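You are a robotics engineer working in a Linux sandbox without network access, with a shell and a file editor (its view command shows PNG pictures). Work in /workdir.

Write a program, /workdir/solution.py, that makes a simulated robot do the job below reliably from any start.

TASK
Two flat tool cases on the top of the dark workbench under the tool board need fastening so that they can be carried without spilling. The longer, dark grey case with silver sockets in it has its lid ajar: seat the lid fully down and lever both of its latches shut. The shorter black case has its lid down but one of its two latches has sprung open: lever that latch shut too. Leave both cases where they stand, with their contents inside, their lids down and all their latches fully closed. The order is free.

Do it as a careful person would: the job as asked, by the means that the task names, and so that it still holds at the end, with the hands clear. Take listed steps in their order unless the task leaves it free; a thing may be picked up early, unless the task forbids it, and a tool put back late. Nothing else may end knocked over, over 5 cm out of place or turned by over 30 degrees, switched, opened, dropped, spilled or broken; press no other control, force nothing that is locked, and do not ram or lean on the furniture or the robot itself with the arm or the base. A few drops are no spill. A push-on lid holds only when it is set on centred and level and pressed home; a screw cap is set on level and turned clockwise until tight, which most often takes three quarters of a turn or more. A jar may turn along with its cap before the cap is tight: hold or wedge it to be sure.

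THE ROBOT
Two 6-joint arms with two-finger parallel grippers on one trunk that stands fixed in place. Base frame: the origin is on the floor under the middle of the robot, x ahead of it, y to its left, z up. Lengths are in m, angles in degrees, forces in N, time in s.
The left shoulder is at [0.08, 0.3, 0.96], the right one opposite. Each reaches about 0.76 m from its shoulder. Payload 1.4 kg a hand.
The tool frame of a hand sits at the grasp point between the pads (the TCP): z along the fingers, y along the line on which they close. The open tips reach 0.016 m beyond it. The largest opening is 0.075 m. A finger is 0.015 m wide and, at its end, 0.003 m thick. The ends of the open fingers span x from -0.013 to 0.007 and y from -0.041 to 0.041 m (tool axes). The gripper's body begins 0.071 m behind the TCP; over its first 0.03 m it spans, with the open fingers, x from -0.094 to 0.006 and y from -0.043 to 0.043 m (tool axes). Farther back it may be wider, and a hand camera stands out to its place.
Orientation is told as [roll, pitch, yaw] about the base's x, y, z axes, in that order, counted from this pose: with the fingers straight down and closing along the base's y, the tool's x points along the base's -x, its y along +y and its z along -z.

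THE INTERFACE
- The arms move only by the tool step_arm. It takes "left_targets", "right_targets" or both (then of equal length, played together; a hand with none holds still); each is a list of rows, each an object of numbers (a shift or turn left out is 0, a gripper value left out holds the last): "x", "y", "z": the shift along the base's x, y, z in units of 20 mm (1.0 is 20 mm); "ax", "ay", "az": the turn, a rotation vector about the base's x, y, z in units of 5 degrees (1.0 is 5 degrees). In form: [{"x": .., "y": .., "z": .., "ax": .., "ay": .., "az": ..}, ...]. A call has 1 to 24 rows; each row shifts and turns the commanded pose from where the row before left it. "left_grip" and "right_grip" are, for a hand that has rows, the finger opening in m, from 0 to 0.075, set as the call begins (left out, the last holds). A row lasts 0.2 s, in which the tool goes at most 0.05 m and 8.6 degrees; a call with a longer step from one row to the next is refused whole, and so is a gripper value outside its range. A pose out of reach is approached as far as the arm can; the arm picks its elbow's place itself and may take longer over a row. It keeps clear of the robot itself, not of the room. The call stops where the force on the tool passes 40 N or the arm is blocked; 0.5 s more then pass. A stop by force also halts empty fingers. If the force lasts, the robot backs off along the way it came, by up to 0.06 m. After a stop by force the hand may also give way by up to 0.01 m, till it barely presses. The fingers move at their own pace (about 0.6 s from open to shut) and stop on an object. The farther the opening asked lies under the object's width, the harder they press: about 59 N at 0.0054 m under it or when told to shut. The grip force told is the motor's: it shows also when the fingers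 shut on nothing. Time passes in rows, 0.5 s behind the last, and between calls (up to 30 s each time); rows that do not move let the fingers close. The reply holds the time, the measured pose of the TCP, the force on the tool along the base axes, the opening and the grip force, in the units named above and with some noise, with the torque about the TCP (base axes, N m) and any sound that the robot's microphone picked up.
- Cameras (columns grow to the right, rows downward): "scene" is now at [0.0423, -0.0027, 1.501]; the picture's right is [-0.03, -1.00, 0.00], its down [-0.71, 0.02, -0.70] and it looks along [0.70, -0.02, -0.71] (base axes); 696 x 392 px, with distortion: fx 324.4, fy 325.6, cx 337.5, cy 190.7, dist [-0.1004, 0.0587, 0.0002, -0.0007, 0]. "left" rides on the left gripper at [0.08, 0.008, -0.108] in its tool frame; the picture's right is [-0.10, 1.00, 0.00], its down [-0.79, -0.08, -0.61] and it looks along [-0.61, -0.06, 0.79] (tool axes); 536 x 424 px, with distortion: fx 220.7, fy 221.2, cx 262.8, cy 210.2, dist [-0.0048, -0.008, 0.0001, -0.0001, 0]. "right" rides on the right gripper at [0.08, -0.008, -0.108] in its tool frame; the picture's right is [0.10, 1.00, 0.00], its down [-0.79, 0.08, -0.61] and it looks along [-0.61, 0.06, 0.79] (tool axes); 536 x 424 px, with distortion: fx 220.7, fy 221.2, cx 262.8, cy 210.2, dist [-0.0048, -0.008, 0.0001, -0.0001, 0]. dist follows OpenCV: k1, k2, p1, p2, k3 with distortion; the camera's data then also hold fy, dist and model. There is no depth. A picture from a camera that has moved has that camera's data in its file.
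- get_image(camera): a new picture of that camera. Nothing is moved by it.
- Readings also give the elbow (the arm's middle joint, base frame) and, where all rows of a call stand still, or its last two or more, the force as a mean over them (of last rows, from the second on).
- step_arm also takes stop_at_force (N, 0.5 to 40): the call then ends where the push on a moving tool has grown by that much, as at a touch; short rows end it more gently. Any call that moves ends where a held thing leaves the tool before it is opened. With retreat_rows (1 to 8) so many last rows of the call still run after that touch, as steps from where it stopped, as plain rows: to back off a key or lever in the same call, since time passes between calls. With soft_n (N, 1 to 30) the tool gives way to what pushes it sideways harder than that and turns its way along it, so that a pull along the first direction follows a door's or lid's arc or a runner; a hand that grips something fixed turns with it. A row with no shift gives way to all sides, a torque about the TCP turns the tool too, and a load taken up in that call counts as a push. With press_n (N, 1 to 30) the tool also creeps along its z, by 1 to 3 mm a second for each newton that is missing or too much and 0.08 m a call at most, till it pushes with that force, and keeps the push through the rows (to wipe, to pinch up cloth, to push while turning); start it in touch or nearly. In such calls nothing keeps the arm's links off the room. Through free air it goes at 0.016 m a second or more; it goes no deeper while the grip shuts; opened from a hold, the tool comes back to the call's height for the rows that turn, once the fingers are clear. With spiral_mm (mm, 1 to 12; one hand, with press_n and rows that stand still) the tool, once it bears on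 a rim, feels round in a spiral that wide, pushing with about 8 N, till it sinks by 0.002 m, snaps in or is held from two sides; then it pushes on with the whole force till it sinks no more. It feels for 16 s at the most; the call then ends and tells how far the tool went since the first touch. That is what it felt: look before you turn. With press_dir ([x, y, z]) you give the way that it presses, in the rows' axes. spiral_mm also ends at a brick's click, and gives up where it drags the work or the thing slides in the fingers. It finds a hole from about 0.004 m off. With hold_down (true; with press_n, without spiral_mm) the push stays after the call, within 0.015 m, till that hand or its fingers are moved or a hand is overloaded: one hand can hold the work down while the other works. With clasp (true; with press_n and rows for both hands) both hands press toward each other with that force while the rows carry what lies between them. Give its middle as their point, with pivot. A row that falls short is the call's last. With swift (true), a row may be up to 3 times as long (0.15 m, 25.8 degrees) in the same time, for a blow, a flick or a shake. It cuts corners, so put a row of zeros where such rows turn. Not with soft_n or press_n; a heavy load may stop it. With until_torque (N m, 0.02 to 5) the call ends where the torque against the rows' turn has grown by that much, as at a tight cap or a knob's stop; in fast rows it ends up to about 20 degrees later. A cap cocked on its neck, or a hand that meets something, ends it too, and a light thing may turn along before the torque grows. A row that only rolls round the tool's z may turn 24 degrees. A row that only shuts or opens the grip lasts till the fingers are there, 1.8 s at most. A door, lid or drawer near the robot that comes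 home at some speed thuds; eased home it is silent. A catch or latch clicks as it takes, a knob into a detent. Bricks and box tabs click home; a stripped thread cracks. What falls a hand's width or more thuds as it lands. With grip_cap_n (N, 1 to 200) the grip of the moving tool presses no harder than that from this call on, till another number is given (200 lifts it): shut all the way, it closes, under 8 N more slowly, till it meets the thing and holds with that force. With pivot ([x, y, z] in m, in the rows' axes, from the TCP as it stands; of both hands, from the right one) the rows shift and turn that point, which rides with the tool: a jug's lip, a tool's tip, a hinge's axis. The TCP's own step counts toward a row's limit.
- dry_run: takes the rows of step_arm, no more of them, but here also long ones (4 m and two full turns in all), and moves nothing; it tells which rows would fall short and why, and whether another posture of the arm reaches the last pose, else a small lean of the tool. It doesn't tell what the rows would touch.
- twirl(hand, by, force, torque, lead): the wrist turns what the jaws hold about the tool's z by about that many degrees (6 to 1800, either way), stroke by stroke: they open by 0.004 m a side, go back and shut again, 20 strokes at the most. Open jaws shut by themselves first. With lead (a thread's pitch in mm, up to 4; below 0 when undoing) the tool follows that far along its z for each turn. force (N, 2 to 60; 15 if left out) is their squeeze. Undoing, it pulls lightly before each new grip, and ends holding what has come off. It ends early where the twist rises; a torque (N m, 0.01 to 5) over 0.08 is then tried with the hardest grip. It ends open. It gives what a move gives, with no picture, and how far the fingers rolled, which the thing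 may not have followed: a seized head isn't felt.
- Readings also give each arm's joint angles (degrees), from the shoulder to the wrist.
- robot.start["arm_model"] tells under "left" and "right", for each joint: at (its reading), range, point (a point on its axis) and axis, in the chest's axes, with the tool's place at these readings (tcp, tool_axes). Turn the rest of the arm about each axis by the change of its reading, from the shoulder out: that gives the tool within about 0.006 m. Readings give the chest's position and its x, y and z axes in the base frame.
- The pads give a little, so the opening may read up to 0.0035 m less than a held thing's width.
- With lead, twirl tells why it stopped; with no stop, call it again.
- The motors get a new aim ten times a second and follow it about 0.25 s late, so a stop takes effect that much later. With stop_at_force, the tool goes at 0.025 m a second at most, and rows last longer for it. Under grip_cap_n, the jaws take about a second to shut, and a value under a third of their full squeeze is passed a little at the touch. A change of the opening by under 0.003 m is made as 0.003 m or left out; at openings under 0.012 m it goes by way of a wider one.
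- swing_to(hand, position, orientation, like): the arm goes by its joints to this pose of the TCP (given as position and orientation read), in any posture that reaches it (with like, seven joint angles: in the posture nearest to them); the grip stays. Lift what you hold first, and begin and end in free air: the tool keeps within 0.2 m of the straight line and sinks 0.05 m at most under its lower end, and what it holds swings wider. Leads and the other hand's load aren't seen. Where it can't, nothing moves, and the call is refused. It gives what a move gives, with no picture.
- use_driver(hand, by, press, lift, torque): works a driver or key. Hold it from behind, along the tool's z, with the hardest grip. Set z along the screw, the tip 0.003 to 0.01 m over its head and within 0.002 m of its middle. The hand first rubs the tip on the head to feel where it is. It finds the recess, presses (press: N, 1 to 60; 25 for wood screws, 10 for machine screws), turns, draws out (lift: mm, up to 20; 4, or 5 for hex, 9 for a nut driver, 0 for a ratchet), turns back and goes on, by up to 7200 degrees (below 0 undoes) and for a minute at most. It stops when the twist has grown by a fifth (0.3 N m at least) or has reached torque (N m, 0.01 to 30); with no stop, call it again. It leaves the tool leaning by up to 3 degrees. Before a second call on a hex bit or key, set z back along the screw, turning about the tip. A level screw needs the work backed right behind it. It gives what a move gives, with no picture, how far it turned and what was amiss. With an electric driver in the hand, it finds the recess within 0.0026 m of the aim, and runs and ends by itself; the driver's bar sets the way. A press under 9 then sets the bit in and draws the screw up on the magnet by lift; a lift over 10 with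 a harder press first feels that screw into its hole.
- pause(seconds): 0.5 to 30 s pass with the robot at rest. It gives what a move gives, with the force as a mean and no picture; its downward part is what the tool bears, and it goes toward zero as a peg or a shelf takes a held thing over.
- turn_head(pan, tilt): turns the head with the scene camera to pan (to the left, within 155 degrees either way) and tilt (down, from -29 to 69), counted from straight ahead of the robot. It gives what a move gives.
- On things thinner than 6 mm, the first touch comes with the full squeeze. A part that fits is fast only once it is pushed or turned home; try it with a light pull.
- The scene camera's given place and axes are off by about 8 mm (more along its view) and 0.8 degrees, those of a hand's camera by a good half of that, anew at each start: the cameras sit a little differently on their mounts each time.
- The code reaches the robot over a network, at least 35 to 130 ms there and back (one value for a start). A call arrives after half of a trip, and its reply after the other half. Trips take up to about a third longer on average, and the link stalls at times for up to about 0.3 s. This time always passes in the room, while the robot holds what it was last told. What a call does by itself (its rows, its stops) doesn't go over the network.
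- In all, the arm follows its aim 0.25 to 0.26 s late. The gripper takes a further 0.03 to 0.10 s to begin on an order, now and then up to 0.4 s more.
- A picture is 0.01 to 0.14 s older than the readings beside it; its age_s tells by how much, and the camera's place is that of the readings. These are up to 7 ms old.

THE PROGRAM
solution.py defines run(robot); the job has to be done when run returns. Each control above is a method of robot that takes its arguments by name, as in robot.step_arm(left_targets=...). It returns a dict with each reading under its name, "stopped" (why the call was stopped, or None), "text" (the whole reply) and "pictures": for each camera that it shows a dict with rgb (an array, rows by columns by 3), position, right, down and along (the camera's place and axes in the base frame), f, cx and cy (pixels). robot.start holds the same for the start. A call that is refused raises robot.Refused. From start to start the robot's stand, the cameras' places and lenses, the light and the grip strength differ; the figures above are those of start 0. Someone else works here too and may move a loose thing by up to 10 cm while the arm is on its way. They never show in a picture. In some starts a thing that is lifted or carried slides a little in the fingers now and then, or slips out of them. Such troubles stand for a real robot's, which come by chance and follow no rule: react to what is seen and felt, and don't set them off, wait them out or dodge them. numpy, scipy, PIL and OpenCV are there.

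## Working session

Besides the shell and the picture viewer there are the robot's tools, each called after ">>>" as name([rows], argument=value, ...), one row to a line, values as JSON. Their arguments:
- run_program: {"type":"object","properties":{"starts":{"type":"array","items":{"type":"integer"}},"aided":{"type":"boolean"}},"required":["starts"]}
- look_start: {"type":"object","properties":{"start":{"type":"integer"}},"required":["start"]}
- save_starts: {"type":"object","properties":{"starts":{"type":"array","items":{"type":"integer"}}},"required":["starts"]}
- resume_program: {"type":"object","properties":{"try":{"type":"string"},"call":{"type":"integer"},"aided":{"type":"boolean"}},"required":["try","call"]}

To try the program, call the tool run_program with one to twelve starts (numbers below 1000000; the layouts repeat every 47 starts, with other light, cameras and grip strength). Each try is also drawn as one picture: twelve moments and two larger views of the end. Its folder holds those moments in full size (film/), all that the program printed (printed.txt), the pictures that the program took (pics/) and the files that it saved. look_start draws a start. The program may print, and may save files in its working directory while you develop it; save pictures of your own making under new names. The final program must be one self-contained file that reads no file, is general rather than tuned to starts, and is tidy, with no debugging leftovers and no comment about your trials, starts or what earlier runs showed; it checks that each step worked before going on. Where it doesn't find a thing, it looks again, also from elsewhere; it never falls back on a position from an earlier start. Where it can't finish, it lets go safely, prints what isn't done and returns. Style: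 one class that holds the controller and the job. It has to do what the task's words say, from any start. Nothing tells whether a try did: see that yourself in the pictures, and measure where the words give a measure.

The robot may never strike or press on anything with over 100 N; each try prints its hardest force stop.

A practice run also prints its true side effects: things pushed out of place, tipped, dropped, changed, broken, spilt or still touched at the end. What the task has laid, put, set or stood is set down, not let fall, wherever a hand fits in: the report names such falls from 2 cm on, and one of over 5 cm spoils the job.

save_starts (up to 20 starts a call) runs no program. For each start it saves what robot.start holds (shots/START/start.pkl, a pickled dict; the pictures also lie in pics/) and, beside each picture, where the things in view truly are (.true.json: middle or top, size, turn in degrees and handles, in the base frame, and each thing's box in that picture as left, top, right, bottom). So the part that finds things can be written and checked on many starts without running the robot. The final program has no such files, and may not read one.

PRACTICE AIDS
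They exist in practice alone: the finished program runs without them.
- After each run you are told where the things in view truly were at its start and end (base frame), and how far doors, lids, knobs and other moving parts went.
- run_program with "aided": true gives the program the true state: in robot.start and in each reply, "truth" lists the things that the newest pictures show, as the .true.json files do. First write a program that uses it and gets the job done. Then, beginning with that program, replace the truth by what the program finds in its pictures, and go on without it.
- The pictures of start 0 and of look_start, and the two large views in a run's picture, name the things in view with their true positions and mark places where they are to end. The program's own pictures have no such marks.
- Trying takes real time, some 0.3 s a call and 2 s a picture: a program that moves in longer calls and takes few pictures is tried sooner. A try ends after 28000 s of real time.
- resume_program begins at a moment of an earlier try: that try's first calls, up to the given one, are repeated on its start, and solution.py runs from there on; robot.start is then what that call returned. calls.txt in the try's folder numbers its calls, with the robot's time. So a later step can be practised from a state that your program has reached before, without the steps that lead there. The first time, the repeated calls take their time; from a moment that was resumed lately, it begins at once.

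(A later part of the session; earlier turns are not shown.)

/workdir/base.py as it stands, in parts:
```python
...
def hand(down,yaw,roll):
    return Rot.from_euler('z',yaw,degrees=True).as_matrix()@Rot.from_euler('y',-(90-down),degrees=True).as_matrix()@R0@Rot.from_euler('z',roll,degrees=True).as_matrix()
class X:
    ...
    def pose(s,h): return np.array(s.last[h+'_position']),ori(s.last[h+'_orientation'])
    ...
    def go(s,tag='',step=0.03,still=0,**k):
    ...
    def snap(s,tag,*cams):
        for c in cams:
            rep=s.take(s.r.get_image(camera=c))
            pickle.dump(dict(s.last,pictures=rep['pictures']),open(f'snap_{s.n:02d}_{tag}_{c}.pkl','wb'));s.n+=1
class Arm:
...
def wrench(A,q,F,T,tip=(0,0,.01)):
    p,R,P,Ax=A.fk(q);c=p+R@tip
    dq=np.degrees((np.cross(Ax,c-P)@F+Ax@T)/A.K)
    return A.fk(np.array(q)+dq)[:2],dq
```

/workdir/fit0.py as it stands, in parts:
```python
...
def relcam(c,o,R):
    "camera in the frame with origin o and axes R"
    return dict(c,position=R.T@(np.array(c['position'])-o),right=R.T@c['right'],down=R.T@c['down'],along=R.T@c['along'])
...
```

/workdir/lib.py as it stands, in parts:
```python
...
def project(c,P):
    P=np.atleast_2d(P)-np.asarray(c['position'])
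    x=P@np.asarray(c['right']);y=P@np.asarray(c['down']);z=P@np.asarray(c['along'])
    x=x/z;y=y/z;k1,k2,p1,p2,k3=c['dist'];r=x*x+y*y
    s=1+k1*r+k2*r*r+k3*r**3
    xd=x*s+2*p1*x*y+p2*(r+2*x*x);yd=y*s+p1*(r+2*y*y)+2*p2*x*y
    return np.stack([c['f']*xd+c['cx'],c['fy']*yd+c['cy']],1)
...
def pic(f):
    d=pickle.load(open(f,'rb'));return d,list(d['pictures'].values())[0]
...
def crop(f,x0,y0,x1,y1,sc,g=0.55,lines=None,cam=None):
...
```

View /workdir/v/a.png

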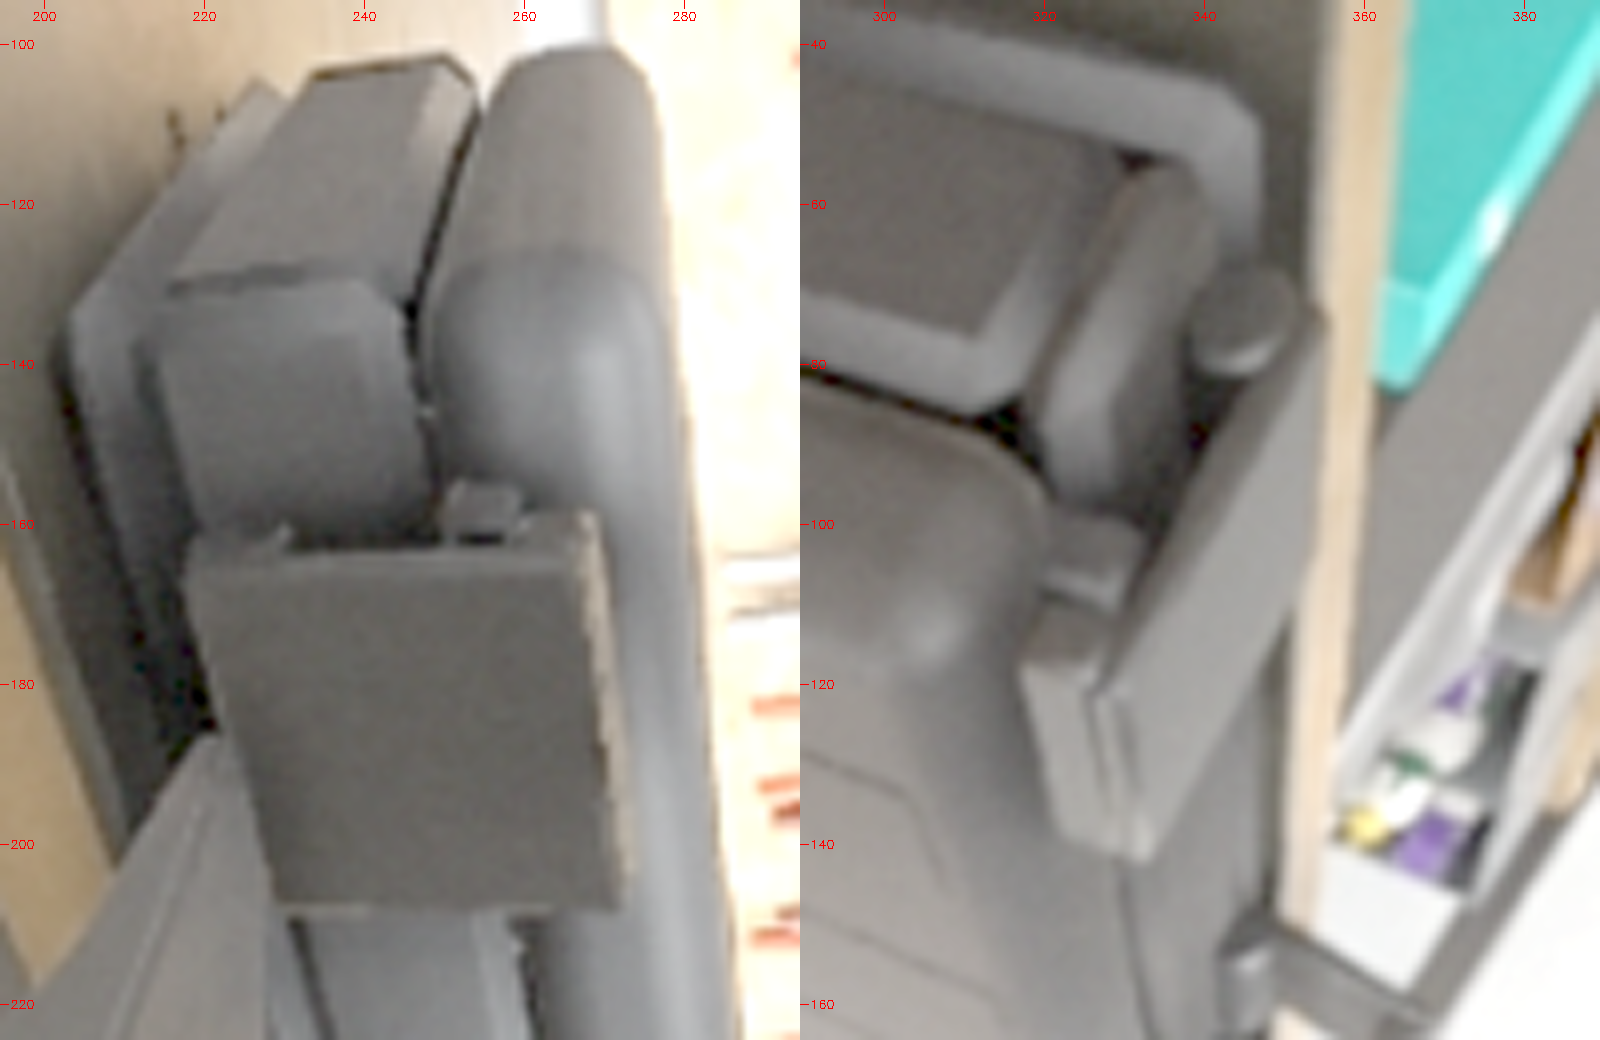

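```bash
cd /workdir; python -c "
from lib import *
ims=[crop(f,100,160,440,370,4,g=.5) for f in ['runs/010_start0/snap_04_s3_left.pkl','runs/013_start0/snap_00_end_left.pkl']]
cv2.imwrite('v/a.png',np.vstack(ims))"
```

```text
(no output)
```

View /workdir/v/a.png

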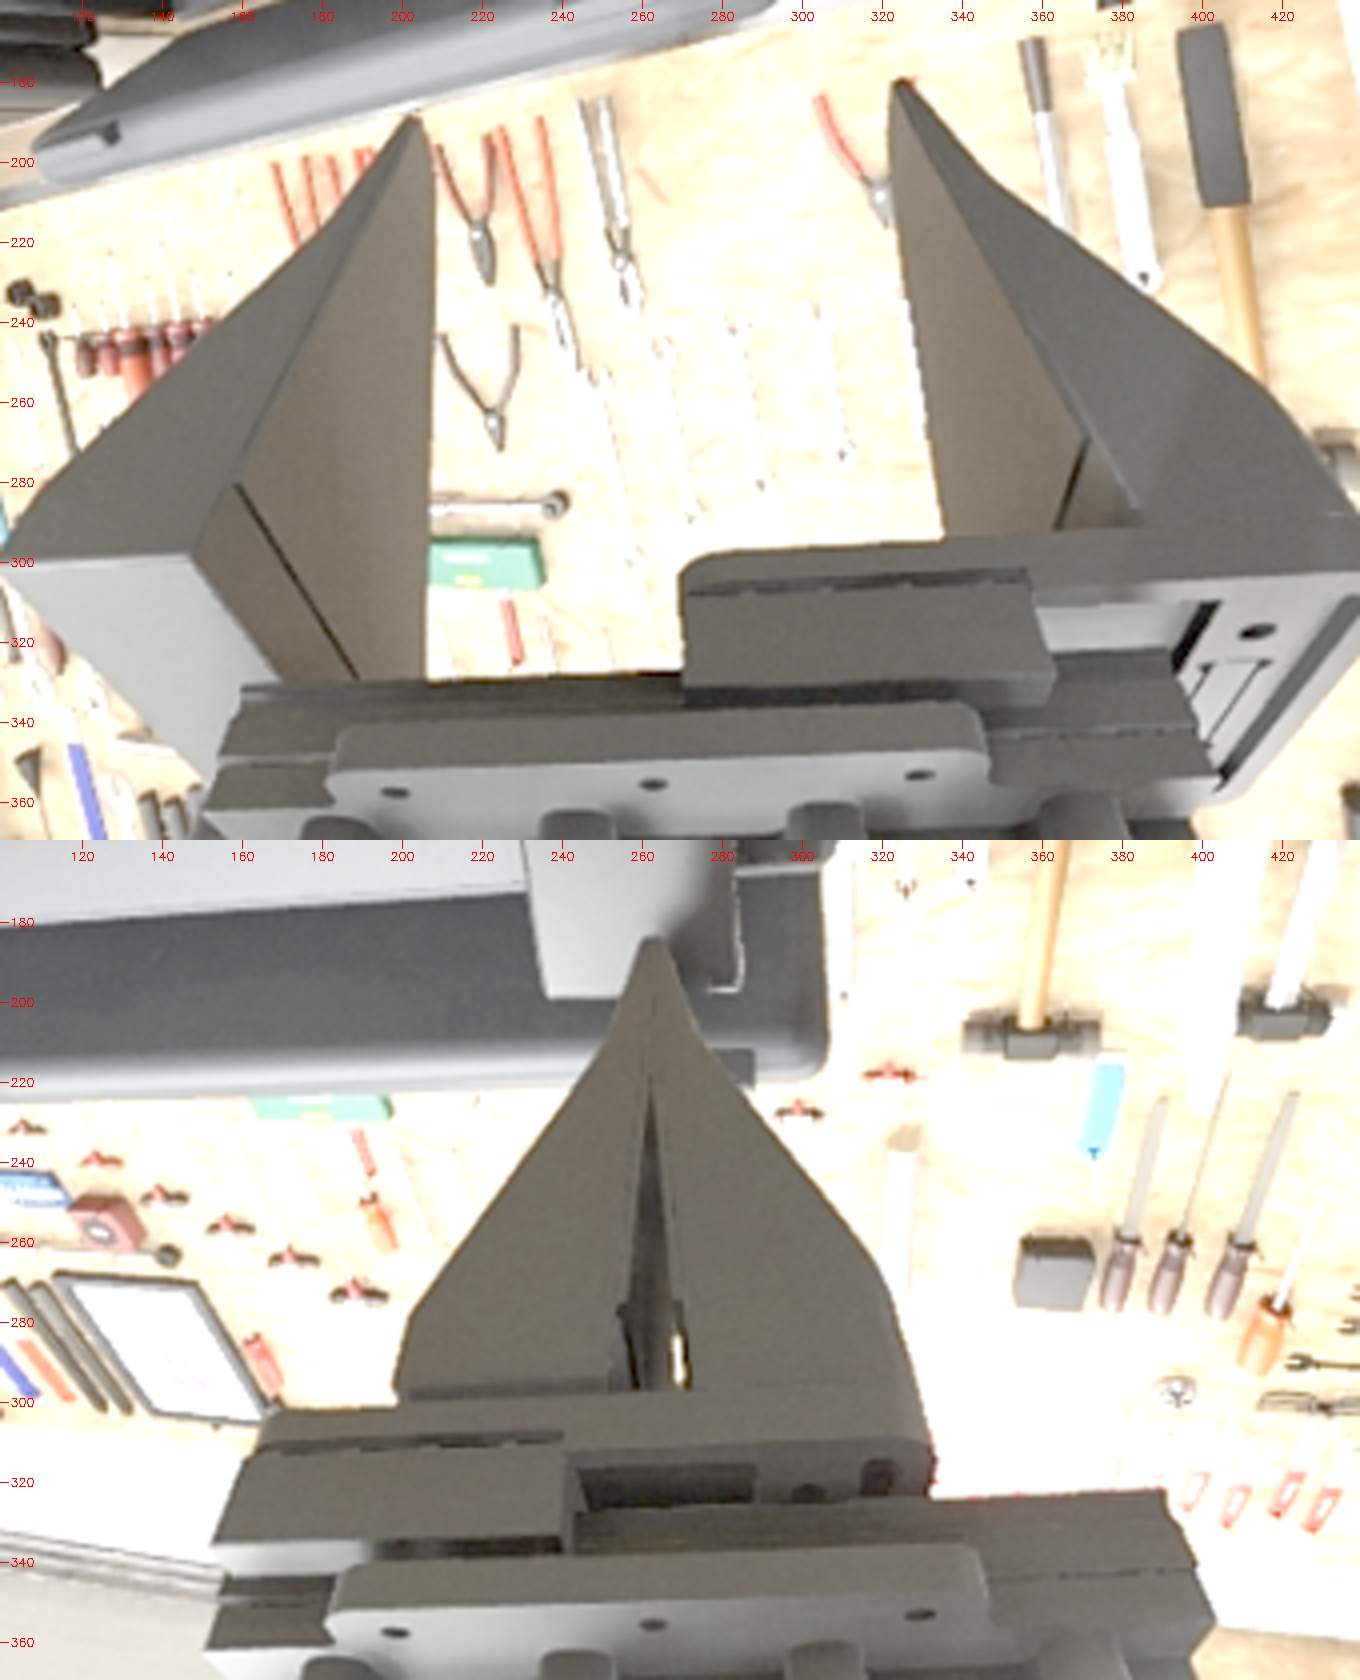

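```bash
cd /workdir; cat > /tmp/a.py <<'E'
from fit0 import *
R0=np.diag([-1.,1,-1])
def ori(o): return Rot.from_euler('xyz',o,degrees=True).as_matrix()@R0
d,c=pic('runs/010_start0/snap_04_s3_left.pkl')
t=relcam(c,np.array(d['left_position']),ori(d['left_orientation']));print({k:v for k,v in t.items() if k!='rgb'})
def ray(u,v): return t['along']+t['right']*(u-t['cx'])/t['f']+t['down']*(v-t['cy'])/t['fy']
def on(u,v,y): r=ray(u,v);return (t['position']+r*(y-t['position'][1])/r[1])*1000
for uv in[(204.5,189),(207,193),(208,205),(208,250),(206,329),(188,222),(158,280),(146.5,298)]: print(uv,on(*uv,-.0375))
for uv in[(323.5,179.5),(322,184),(322,200),(328,245),(335,293),(340,212),(371,269)]: print(uv,on(*uv,.0375))
def tri(a,b,dy):
    A=np.c_[ray(*a),-ray(*b)];s=np.linalg.lstsq(A,np.array([0,-dy,0]),rcond=None)[0];return (t['position']+ray(*b)*s[1])*1000
print('tip',tri((201,188.5),(260,184),.0375),tri((326.5,179),(264.5,183.7),-.0375))
print(tri((180,215),(251,211),.0375),tri((108,283),(203,277),.0375),tri((100,301),(199,299),.0375))
print(tri((347,205),(275,209),-.0375),tri((415,258),(319,265),-.0375))
print(project(t,[[0,0,0],[0,0,.016],[.007,0,.016],[-.013,0,.016]]))
E
PYTHONPATH=. python /tmp/a.py
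```

```text
Traceback (most recent call last):
  File "/tmp/a.py", line 1, in <module>
    from fit0 import *
  File "/workdir/fit0.py", line 1, in <module>
    import numpy as np,cv2,pickle
ModuleNotFoundError: No module named 'cv2'
```

```bash
cd /workdir; cp /tmp/a.py t_a.py; python t_a.py
```

```text
{'position': array([ 0.0798,  0.008 , -0.1078]), 'right': array([-0.0981,  0.9952,  0.0003]), 'down': array([-0.7867, -0.0775, -0.6125]), 'along': array([-0.6094, -0.0604,  0.7905]), 'f': 220.7, 'cx': 262.8, 'cy': 210.2, 'fy': 221.2, 'dist': array([-0.0048, -0.008 ,  0.0001, -0.0001,  0.    ]), 'model': 'radial', 'age_s': 0.034}
(204.5, 189) [  6.649  -37.5     14.4034]
(207, 193) [  2.0114 -37.5     16.7009]
(208, 205) [ -4.479  -37.5     11.8848]
(208, 250) [-22.9803 -37.5    -11.6038]
(206, 329) [-48.0037 -37.5    -49.2238]
(188, 222) [  9.845  -37.5    -22.0775]
(158, 280) [ 13.6301 -37.5    -59.1051]
(146.5, 298) [ 15.5297 -37.5    -67.3877]
(323.5, 179.5) [10.2717 37.5     7.6263]
(322, 184) [ 5.4844 37.5    10.3827]
(322, 200) [-4.4959 37.5     7.3068]
(328, 245) [-21.9011  37.5    -15.1873]
(335, 293) [-37.2872  37.5    -37.5952]
(340, 212) [ 12.8843  37.5    -26.9704]
(371, 269) [ 16.869   37.5    -62.2273]
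tip [ 9.0388 -0.8095 10.7397] [10.0161  2.0854  9.0035]
[ 10.8807  -4.9653 -18.3347] [ 11.6566 -21.3869 -57.5283] [  9.0933 -21.9238 -64.885 ]
[  8.2336   7.3793 -14.7858] [  5.8459  23.459  -50.849 ]
[[262.6931 205.8319]
 [262.7095 191.459 ]
 [261.6444 182.3649]
 [264.5319 207.0214]]
```

```bash
cd /workdir; cat >> base.py <<'E'
def twist(x,A,h,T0=1.5,F0=3,amax=20,da=2,piv=(.018,0,-.015),hold=True):
    q=x.last[h+'_joint angles'];p0,R0_=x.pose(h)
    (p,R),dq=wrench(A,q,np.array([0,0,-F0]),np.array([0,T0,0]))
    x.go('load',**{h:(p,R)},step=0.008,still=1)
    piv=p0+piv;sh=np.zeros(3);loc=R0_.T@(piv-p0)
    for a in np.arange(da,amax+.1,da):
        r=Rot.from_euler('y',a,degrees=True).as_matrix()
        pm,Rm=x.pose(h);e=piv-(pm+Rm@loc);sh[:2]+=e[:2]*.8
        rep=x.go('a%d'%a,**{h:(piv+r@(p-piv)+sh,r@R)},step=0.005,still=1)
        print('      pitch %.1f'%np.degrees(Rot.from_matrix(x.pose(h)[1]@R0_.T).as_rotvec()[1]),rep[h+'_torque'],rep[h+'_gripper_force'])
        if 'click' in rep['text'] or rep['stopped']: break
E
cat > exp.py <<'E'
def run(robot):
    x=X(robot);A=Arm(robot,'left')
    x.cmd['left']=(x.pose('left')[0]+[.005,-.003,-.005],hand(0,0,90))
    x.go('dn',left=((.560,.145,1.105),None),step=.004)
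    x.go('in',left=((.568,.145,1.105),None),step=.003)
    e=.5655-x.pose('left')[0][0]
    x.go('in',left=(x.cmd['left'][0]+[e,0,0],None),step=.003)
    x.snap('straddle','left')
    c=x.cmd['left'][0]
    x.go('pinch',left=(c+[-.002,0,.006],None),left_grip=0.,still=6);print(x.last['left_gripper_force'])
    x.snap('pinched','left')
    if x.last['left_gripper_width']>.02: twist(x,A,'left')
    x.snap('twisted','left')
E
cat base.py exp.py > solution.py
```

```text
(no output)
```

>>> resume_program(try="runs/014_start0", call=21, aided=true)

```text
start 0: the program ran to its end; ended at 37 s after 7 calls; force stops 0; side effects: socket set case lid is still touched; socket set case latch1 is still touched; picture: runs/019_start0/film.png
truly, at the start (base frame, m): bit case left latch middle [0.564, -0.13, 1.087], turned to 80.0 degrees (shut 0.0, open 80.0); socket set case lid middle [0.646, 0.05, 1.136], turned to 29.7 degrees (shut 0.0, open 105.0); socket set case left latch middle [0.57, 0.146, 1.087], turned to 80.0 degrees (shut 0.0, open 80.0); socket set case right latch middle [0.57, -0.046, 1.087], turned to 80.0 degrees (shut 0.0, open 80.0); bit case right latch middle [0.576, -0.27, 1.105], turned to 0.0 degrees (shut 0.0, open 80.0); bit case middle [0.622, -0.2, 1.091], turned -90.0 degrees; quarter-inch socket middle [0.614, 0.155, 1.092], turned -90.0 degrees; bit case lid middle [0.623, -0.2, 1.116], turned to -0.0 degrees (shut 0.0, open 105.0); quarter-inch socket middle [0.614, 0.125, 1.092], turned -90.0 degrees; quarter-inch socket middle [0.614, 0.095, 1.092], turned -90.0 degrees; quarter-inch socket middle [0.614, 0.065, 1.092], turned -90.0 degrees; glove tub middle [0.7, 0.207, 0.665], turned -90.0 degrees; socket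 set case middle [0.632, 0.05, 1.089], turned -90.0 degrees; quarter-inch socket middle [0.614, 0.035, 1.092], turned -90.0 degrees; patch kit case right latch middle [0.718, 0.415, 1.1], turned to 0.0 degrees (shut 0.0, open 80.0); pannier bag middle [0.78, 0.387, 0.764], turned -90.0 degrees
truly, at the end (base frame, m): socket set case lid middle [0.643, 0.049, 1.115], turned to -0.0 degrees (shut 0.0, open 105.0); socket set case left latch middle [0.594, 0.148, 1.105], turned to 9.3 degrees (shut 0.0, open 80.0); socket set case right latch middle [0.572, -0.043, 1.087], turned to 80.0 degrees (shut 0.0, open 80.0); socket set case middle [0.64, 0.049, 1.089], turned -93.0 degrees; quarter-inch socket middle [0.626, 0.155, 1.092], turned -93.0 degrees; bit case lid middle [0.623, -0.2, 1.116], turned to -0.0 degrees (shut 0.0, open 105.0); bit case middle [0.622, -0.2, 1.091], turned -90.0 degrees; bit case right latch middle [0.576, -0.27, 1.105], turned to 0.0 degrees (shut 0.0, open 80.0); patch kit case right latch middle [0.718, 0.415, 1.1], turned to 0.0 degrees (shut 0.0, open 80.0); patch kit case lid middle [0.754, 0.458, 1.107], turned to -0.0 degrees (shut 0.0, open 105.0); patch kit case middle [0.752, 0.457, 1.087], turned -82.0 degrees; patch kit case left latch middle [0.708, 0.489, 1.1], turned to 0.0 degrees (shut 0.0, open 80.0); tyre glue bottle middle [0.98, 0.275, 1.117], turned -90.0 degrees; spoke box middle [0.78, 0.137, 0.728], turned -90.0 degrees; saddle bag middle [0.68, 0.579, 1.095], turned -80.0 degrees
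truly, parts that move: bit case left latch turns from 0 (shut) to 80 (open) degrees: 80 at the start, 80 to 80 on the way, 80 at the end; socket set case lid turns from 0 (shut) to 105 (open) degrees: 29.7 at the start, -0 to 29.7 on the way, -0 at the end; socket set case left latch turns from 0 (shut) to 80 (open) degrees: 80 at the start, 8.3 to 80 on the way, 9.3 at the end; socket set case right latch turns from 0 (shut) to 80 (open) degrees: 80 at the start, 80 to 80 on the way, 80 at the end; bit case right latch turns from 0 (shut) to 80 (open) degrees: 0 at the start, 0 to 0 on the way, 0 at the end; bit case lid turns from 0 (shut) to 105 (open) degrees: -0 at the start, -0 to -0 on the way, -0 at the end; patch kit case right latch turns from 0 (shut) to 80 (open) degrees: 0 at the start, 0 to 0 on the way, 0 at the end; patch kit case lid turns from 0 (shut) to 105 (open) degrees: -0 at the start, -0 to -0 on the way, -0 at the end
dn       l p[0.5565 0.1474 1.1148] e[-4.  2. 10.] r[-0.5 -0.1 -0.7] F[-1.2, 1.1, 1.8] w0.0499  []  S[0.634, 0.051, 1.089]/-91.0/t0 S[-0.0, 8.3, 80.0]
in       l p[0.5603 0.1485 1.1084] e[-8.  4.  3.] r[-0.2  0.5 -0.6] F[-10.3, 3.8, 0.0] w0.0499  []  S[0.634, 0.051, 1.089]/-91.0/t0 S[-0.0, 8.3, 80.0]
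in       l p[0.561  0.1485 1.108 ] e[-12.   4.   3.] r[0.1 0.9 0.1] F[-16.0, 4.1, -0.8] w0.0499  []  S[0.634, 0.051, 1.089]/-91.0/t0 S[-0.0, 8.3, 80.0]
pinch    l p[0.565  0.1473 1.1257] e[-6.  2. 15.] r[-0.7 -1.5 -0.4] F[-4.7, 1.0, -0.2] w0.0  []  S[0.64, 0.049, 1.089]/-93.0/t0 S[-0.0, 9.3, 80.0]
45.7
```

```bash
cd /workdir; cat >> base.py <<'E'
def creep(x,h,p,tol=.001,n=6,gain=.8,**k):
    p=np.array(p,float)
    for i in range(n):
        e=p-x.pose(h)[0]
        if (abs(e)<tol).all(): break
        x.go('creep',**{h:(x.cmd[h][0]+e*gain,None)},step=.004,**k)
E
cat > exp.py <<'E'
def run(robot):
    x=X(robot);A=Arm(robot,'left')
    x.cmd['left']=(x.pose('left')[0]+[.005,-.003,-.005],hand(0,0,90))
    creep(x,'left',(.558,.147,1.117))
    creep(x,'left',(.566,.147,1.117),n=3)
    x.snap('straddle','left')
    c=x.cmd['left'][0]
    x.go('pinch',left=(c+[-.002,0,.0],None),left_grip=0.,still=6);print(x.last['left_gripper_force'])
    x.snap('pinched','left')
    if x.last['left_gripper_width']>.02: twist(x,A,'left')
    x.snap('twisted','left')
E
cat base.py exp.py > solution.py
```

```text
(no output)
```

>>> resume_program(try="runs/014_start0", call=21, aided=true)

```text
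start 0: the program ran to its end; ended at 40 s after 11 calls; force stops 0; side effects: socket set case lid is still touched; socket set case latch1 is still touched; picture: runs/020_start0/film.png
truly, at the start (base frame, m): bit case left latch middle [0.564, -0.13, 1.087], turned to 80.0 degrees (shut 0.0, open 80.0); socket set case lid middle [0.646, 0.05, 1.136], turned to 29.7 degrees (shut 0.0, open 105.0); socket set case left latch middle [0.57, 0.146, 1.087], turned to 80.0 degrees (shut 0.0, open 80.0); socket set case right latch middle [0.57, -0.046, 1.087], turned to 80.0 degrees (shut 0.0, open 80.0); bit case right latch middle [0.576, -0.27, 1.105], turned to 0.0 degrees (shut 0.0, open 80.0); bit case middle [0.622, -0.2, 1.091], turned -90.0 degrees; quarter-inch socket middle [0.614, 0.155, 1.092], turned -90.0 degrees; bit case lid middle [0.623, -0.2, 1.116], turned to -0.0 degrees (shut 0.0, open 105.0); quarter-inch socket middle [0.614, 0.125, 1.092], turned -90.0 degrees; quarter-inch socket middle [0.614, 0.095, 1.092], turned -90.0 degrees; quarter-inch socket middle [0.614, 0.065, 1.092], turned -90.0 degrees; glove tub middle [0.7, 0.207, 0.665], turned -90.0 degrees; socket set case middle [0.632, 0.05, 1.089], turned -90.0 degrees; quarter-inch socket middle [0.614, 0.035, 1.092], turned -90.0 degrees; patch kit case right latch middle [0.718, 0.415, 1.1], turned to 0.0 degrees (shut 0.0, open 80.0); pannier bag middle [0.78, 0.387, 0.764], turned -90.0 degrees
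truly, at the end (base frame, m): socket set case lid middle [0.645, 0.048, 1.115], turned to -0.0 degrees (shut 0.0, open 105.0); socket set case left latch middle [0.597, 0.148, 1.105], turned to 9.9 degrees (shut 0.0, open 80.0); socket set case right latch middle [0.573, -0.043, 1.087], turned to 80.0 degrees (shut 0.0, open 80.0); quarter-inch socket middle [0.628, 0.155, 1.092], turned -94.0 degrees; socket set case middle [0.642, 0.048, 1.089], turned -94.0 degrees; bit case lid middle [0.623, -0.2, 1.116], turned to -0.0 degrees (shut 0.0, open 105.0); bit case middle [0.622, -0.2, 1.091], turned -90.0 degrees; bit case right latch middle [0.576, -0.27, 1.105], turned to 0.0 degrees (shut 0.0, open 80.0); patch kit case right latch middle [0.718, 0.415, 1.1], turned to 0.0 degrees (shut 0.0, open 80.0); patch kit case lid middle [0.754, 0.458, 1.107], turned to -0.0 degrees (shut 0.0, open 105.0); patch kit case middle [0.752, 0.457, 1.087], turned -82.0 degrees; patch kit case left latch middle [0.708, 0.489, 1.1], turned to 0.0 degrees (shut 0.0, open 80.0); tyre glue bottle middle [0.98, 0.275, 1.117], turned -90.0 degrees; spoke box middle [0.78, 0.137, 0.728], turned -90.0 degrees; saddle bag middle [0.68, 0.579, 1.095], turned -80.0 degrees
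truly, parts that move: bit case left latch turns from 0 (shut) to 80 (open) degrees: 80 at the start, 80 to 80 on the way, 80 at the end; socket set case lid turns from 0 (shut) to 105 (open) degrees: 29.7 at the start, -0 to 29.7 on the way, -0 at the end; socket set case left latch turns from 0 (shut) to 80 (open) degrees: 80 at the start, 8.3 to 80 on the way, 9.9 at the end; socket set case right latch turns from 0 (shut) to 80 (open) degrees: 80 at the start, 80 to 80 on the way, 80 at the end; bit case right latch turns from 0 (shut) to 80 (open) degrees: 0 at the start, 0 to 0 on the way, 0 at the end; bit case lid turns from 0 (shut) to 105 (open) degrees: -0 at the start, -0 to -0 on the way, -0 at the end; patch kit case right latch turns from 0 (shut) to 80 (open) degrees: 0 at the start, 0 to 0 on the way, 0 at the end; patch kit case lid turns from 0 (shut) to 105 (open) degrees: -0 at the start, -0 to -0 on the way, -0 at the end
creep    l p[0.5585 0.1471 1.1205] e[-4.  3.  7.] r[-0.4  0.1 -0.7] F[-1.8, 0.7, 1.8] w0.0499  []  S[0.634, 0.051, 1.089]/-91.0/t0 S[-0.0, 8.3, 80.0]
creep    l p[0.5585 0.147  1.1201] e[-4.  3. 10.] r[-0.5 -0.2 -0.7] F[-2.5, 0.7, 2.3] w0.0499  []  S[0.634, 0.051, 1.089]/-91.0/t0 S[-0.0, 8.3, 80.0]
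creep    l p[0.5585 0.147  1.1186] e[-4.  3. 11.] r[-0.6 -0.2 -0.7] F[-0.6, -0.1, 2.7] w0.0499  []  S[0.634, 0.051, 1.089]/-91.0/t0 S[-0.0, 8.3, 80.0]
creep    l p[0.558  0.1474 1.117 ] e[-4.  3. 10.] r[-0.6 -0.2 -0.7] F[-0.4, -0.8, 2.5] w0.0499  []  S[0.634, 0.051, 1.089]/-91.0/t0 S[-0.0, 8.3, 80.0]
creep    l p[0.56   0.1473 1.1121] e[-8.  4.  5.] r[-0.3  0.2 -0.7] F[-9.5, 2.3, 0.6] w0.0496  []  S[0.634, 0.051, 1.089]/-91.0/t0 S[-0.0, 8.3, 80.0]
creep    l p[0.5611 0.1471 1.1122] e[-12.   4.   2.] r[ 0.2  1.  -0.1] F[-13.7, 3.5, -0.1] w0.0499  []  S[0.634, 0.051, 1.089]/-91.0/t0 S[-0.0, 8.3, 80.0]
creep    l p[0.5622 0.1468 1.1124] e[-15.   3.  -2.] r[0.9 2.1 0.3] F[-20.9, 4.3, -1.1] w0.0499  []  S[0.634, 0.051, 1.089]/-91.0/t0 S[-0.0, 8.3, 80.0]
pinch    l p[0.5685 0.1479 1.1269] e[-6.  5. 12.] r[-0.6 -1.3 -0.2] F[-5.2, 0.6, 0.7] w0.0  []  S[0.642, 0.048, 1.089]/-94.0/t0 S[-0.0, 9.9, 80.0]
44.7
```

```bash
cd /workdir && ls && cat base.py && cat exp.py
```

```text
base.py
exp.py
fit0.py
kin.py
lib.py
mont.py
pics
runs
shots
solution.py
start0
t_a.py
tab.py
v
import numpy as np, pickle, cv2, time
from scipy.spatial.transform import Rotation as Rot
np.set_printoptions(precision=4,suppress=True,linewidth=200)
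R0=np.diag([-1.,1,-1])
def ori(o): return Rot.from_euler('xyz',o,degrees=True).as_matrix()@R0
def hand(down,yaw,roll):
    return Rot.from_euler('z',yaw,degrees=True).as_matrix()@Rot.from_euler('y',-(90-down),degrees=True).as_matrix()@R0@Rot.from_euler('z',roll,degrees=True).as_matrix()
class X:
    def __init__(s,robot):
        s.r=robot;s.last=robot.start;s.log=[];s.n=0
        s.cmd={h:s.pose(h) for h in('left','right')}
        s.truth=robot.start.get('truth')
    def pose(s,h): return np.array(s.last[h+'_position']),ori(s.last[h+'_orientation'])
    def take(s,rep,tag=''):
        s.last={**s.last,**rep}
        if rep.get('truth'): s.truth=rep['truth']
        return rep
    def things(s):
        t=s.truth
        if isinstance(t,dict): t=t.get('things',t)
        return {a['name']:a for a in t}
    def show(s,h,tag=''):
        p,R=s.pose(h);c,Rc=s.cmd[h]
        print(f"{tag:8s} {h[0]} p{p} e{((p-c)*1000).round(0)} r{np.degrees(Rot.from_matrix(R@Rc.T).as_rotvec()).round(1)} F{s.last[h+'_contact_force']} w{s.last[h+'_gripper_width']} ", [l for l in s.last['text'].split('\n') if not l.startswith(('left','right','time','chest','head'))], s.state())
    which='S'
    def state(s):
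        if not s.truth: return ''
        T=s.things();o=''
        for n,k in(('socket set case','S'),('bit case','B')):
            if k not in s.which: continue
            if n in T: o+=f" {k}{T[n]['centre']}/{T[n]['yaw']}/t{T[n]['tilt']}"
            o+=' '+k+str([T[n+m]['now'] if n+m in T else None for m in(' lid',' left latch',' right latch')])
        return o
    def rows(s,h,p,R,n):
        c,Rc=s.cmd[h];d=(np.array(p)-c)/n/0.02;w=np.degrees(Rot.from_matrix(R@Rc.T).as_rotvec())/n/5
        return [dict(x=float(d[0]),y=float(d[1]),z=float(d[2]),ax=float(w[0]),ay=float(w[1]),az=float(w[2]))]*n
    def go(s,tag='',step=0.03,still=0,**k):
        T={h:k.pop(h) for h in('left','right') if h in k};n=1
        T={h:(np.array(p,float),s.cmd[h][1] if R is None else R) for h,(p,R) in T.items()}
        for h,(p,R) in T.items():
            c,Rc=s.cmd[h]
            n=max(n,int(np.ceil(np.linalg.norm(p-c)/step)),int(np.ceil(np.degrees(Rot.from_matrix(R@Rc.T).magnitude())/7)))
        n=min(n,24-still)
        rep=s.take(s.r.step_arm(**{h+'_targets':s.rows(h,p,R,n)+[dict(x=0.)]*still for h,(p,R) in T.items()},**k))
        for h in T: s.cmd[h]=T[h];s.show(h,tag)
        return rep
    def snap(s,tag,*cams):
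        for c in cams:
            rep=s.take(s.r.get_image(camera=c))
            pickle.dump(dict(s.last,pictures=rep['pictures']),open(f'snap_{s.n:02d}_{tag}_{c}.pkl','wb'));s.n+=1
class Arm:
    K=np.array([80,80,1e9,80,10,10,10.])
    def __init__(s,robot,h): s.m=robot.start['arm_model'][h];s.o=np.array(robot.start['chest position'])
    def fk(s,q):
        m=s.m;R=np.eye(3);t=np.zeros(3);P=[];A=[]
        for i in range(7):
            a=np.array(m['axis'][i],float);p=np.array(m['point'][i])
            P.append(R@p+t+s.o);A.append(R@a)
            if i==2: continue
            r=Rot.from_rotvec(a/np.linalg.norm(a)*np.radians(q[i]-m['at'][i])).as_matrix()
            t=t+R@(p-r@p);R=R@r
        return R@np.array(m['tcp'])+t+s.o,R@np.array(m['tool_axes']).T,np.array(P),np.array(A)
    def loaded(s,q,F,tip=(0,0,.014)):
        p,R,P,A=s.fk(q);c=p+R@tip
        dq=np.degrees(np.cross(A,c-P)@F/s.K)
        return s.fk(np.array(q)+dq)[:2],dq
def settle(x,h,p,R=None,n=3,tag='settle',**k):
    "bring the measured pose to p"
    p=np.array(p,float)
    x.go(tag,**{h:(p,R)},**k)
    for i in range(n):
        e=p-x.pose(h)[0]
        if np.linalg.norm(e)<0.0015: break
        x.go(tag,**{h:(x.cmd[h][0]+e*0.8,None)})
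def wrench(A,q,F,T,tip=(0,0,.01)):
    p,R,P,Ax=A.fk(q);c=p+R@tip
    dq=np.degrees((np.cross(Ax,c-P)@F+Ax@T)/A.K)
    return A.fk(np.array(q)+dq)[:2],dq
def twist(x,A,h,T0=1.5,F0=3,amax=20,da=2,piv=(.018,0,-.015),hold=True):
    q=x.last[h+'_joint angles'];p0,R0_=x.pose(h)
    (p,R),dq=wrench(A,q,np.array([0,0,-F0]),np.array([0,T0,0]))
    x.go('load',**{h:(p,R)},step=0.008,still=1)
    piv=p0+piv;sh=np.zeros(3);loc=R0_.T@(piv-p0)
    for a in np.arange(da,amax+.1,da):
        r=Rot.from_euler('y',a,degrees=True).as_matrix()
        pm,Rm=x.pose(h);e=piv-(pm+Rm@loc);sh[:2]+=e[:2]*.8
        rep=x.go('a%d'%a,**{h:(piv+r@(p-piv)+sh,r@R)},step=0.005,still=1)
        print('      pitch %.1f'%np.degrees(Rot.from_matrix(x.pose(h)[1]@R0_.T).as_rotvec()[1]),rep[h+'_torque'],rep[h+'_gripper_force'])
        if 'click' in rep['text'] or rep['stopped']: break
def creep(x,h,p,tol=.001,n=6,gain=.8,**k):
    p=np.array(p,float)
    for i in range(n):
        e=p-x.pose(h)[0]
        if (abs(e)<tol).all(): break
        x.go('creep',**{h:(x.cmd[h][0]+e*gain,None)},step=.004,**k)
def run(robot):
    x=X(robot);A=Arm(robot,'left')
    x.cmd['left']=(x.pose('left')[0]+[.005,-.003,-.005],hand(0,0,90))
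    creep(x,'left',(.558,.147,1.117))
    creep(x,'left',(.566,.147,1.117),n=3)
    x.snap('straddle','left')
    c=x.cmd['left'][0]
    x.go('pinch',left=(c+[-.002,0,.0],None),left_grip=0.,still=6);print(x.last['left_gripper_force'])
    x.snap('pinched','left')
    if x.last['left_gripper_width']>.02: twist(x,A,'left')
    x.snap('twisted','left')
```

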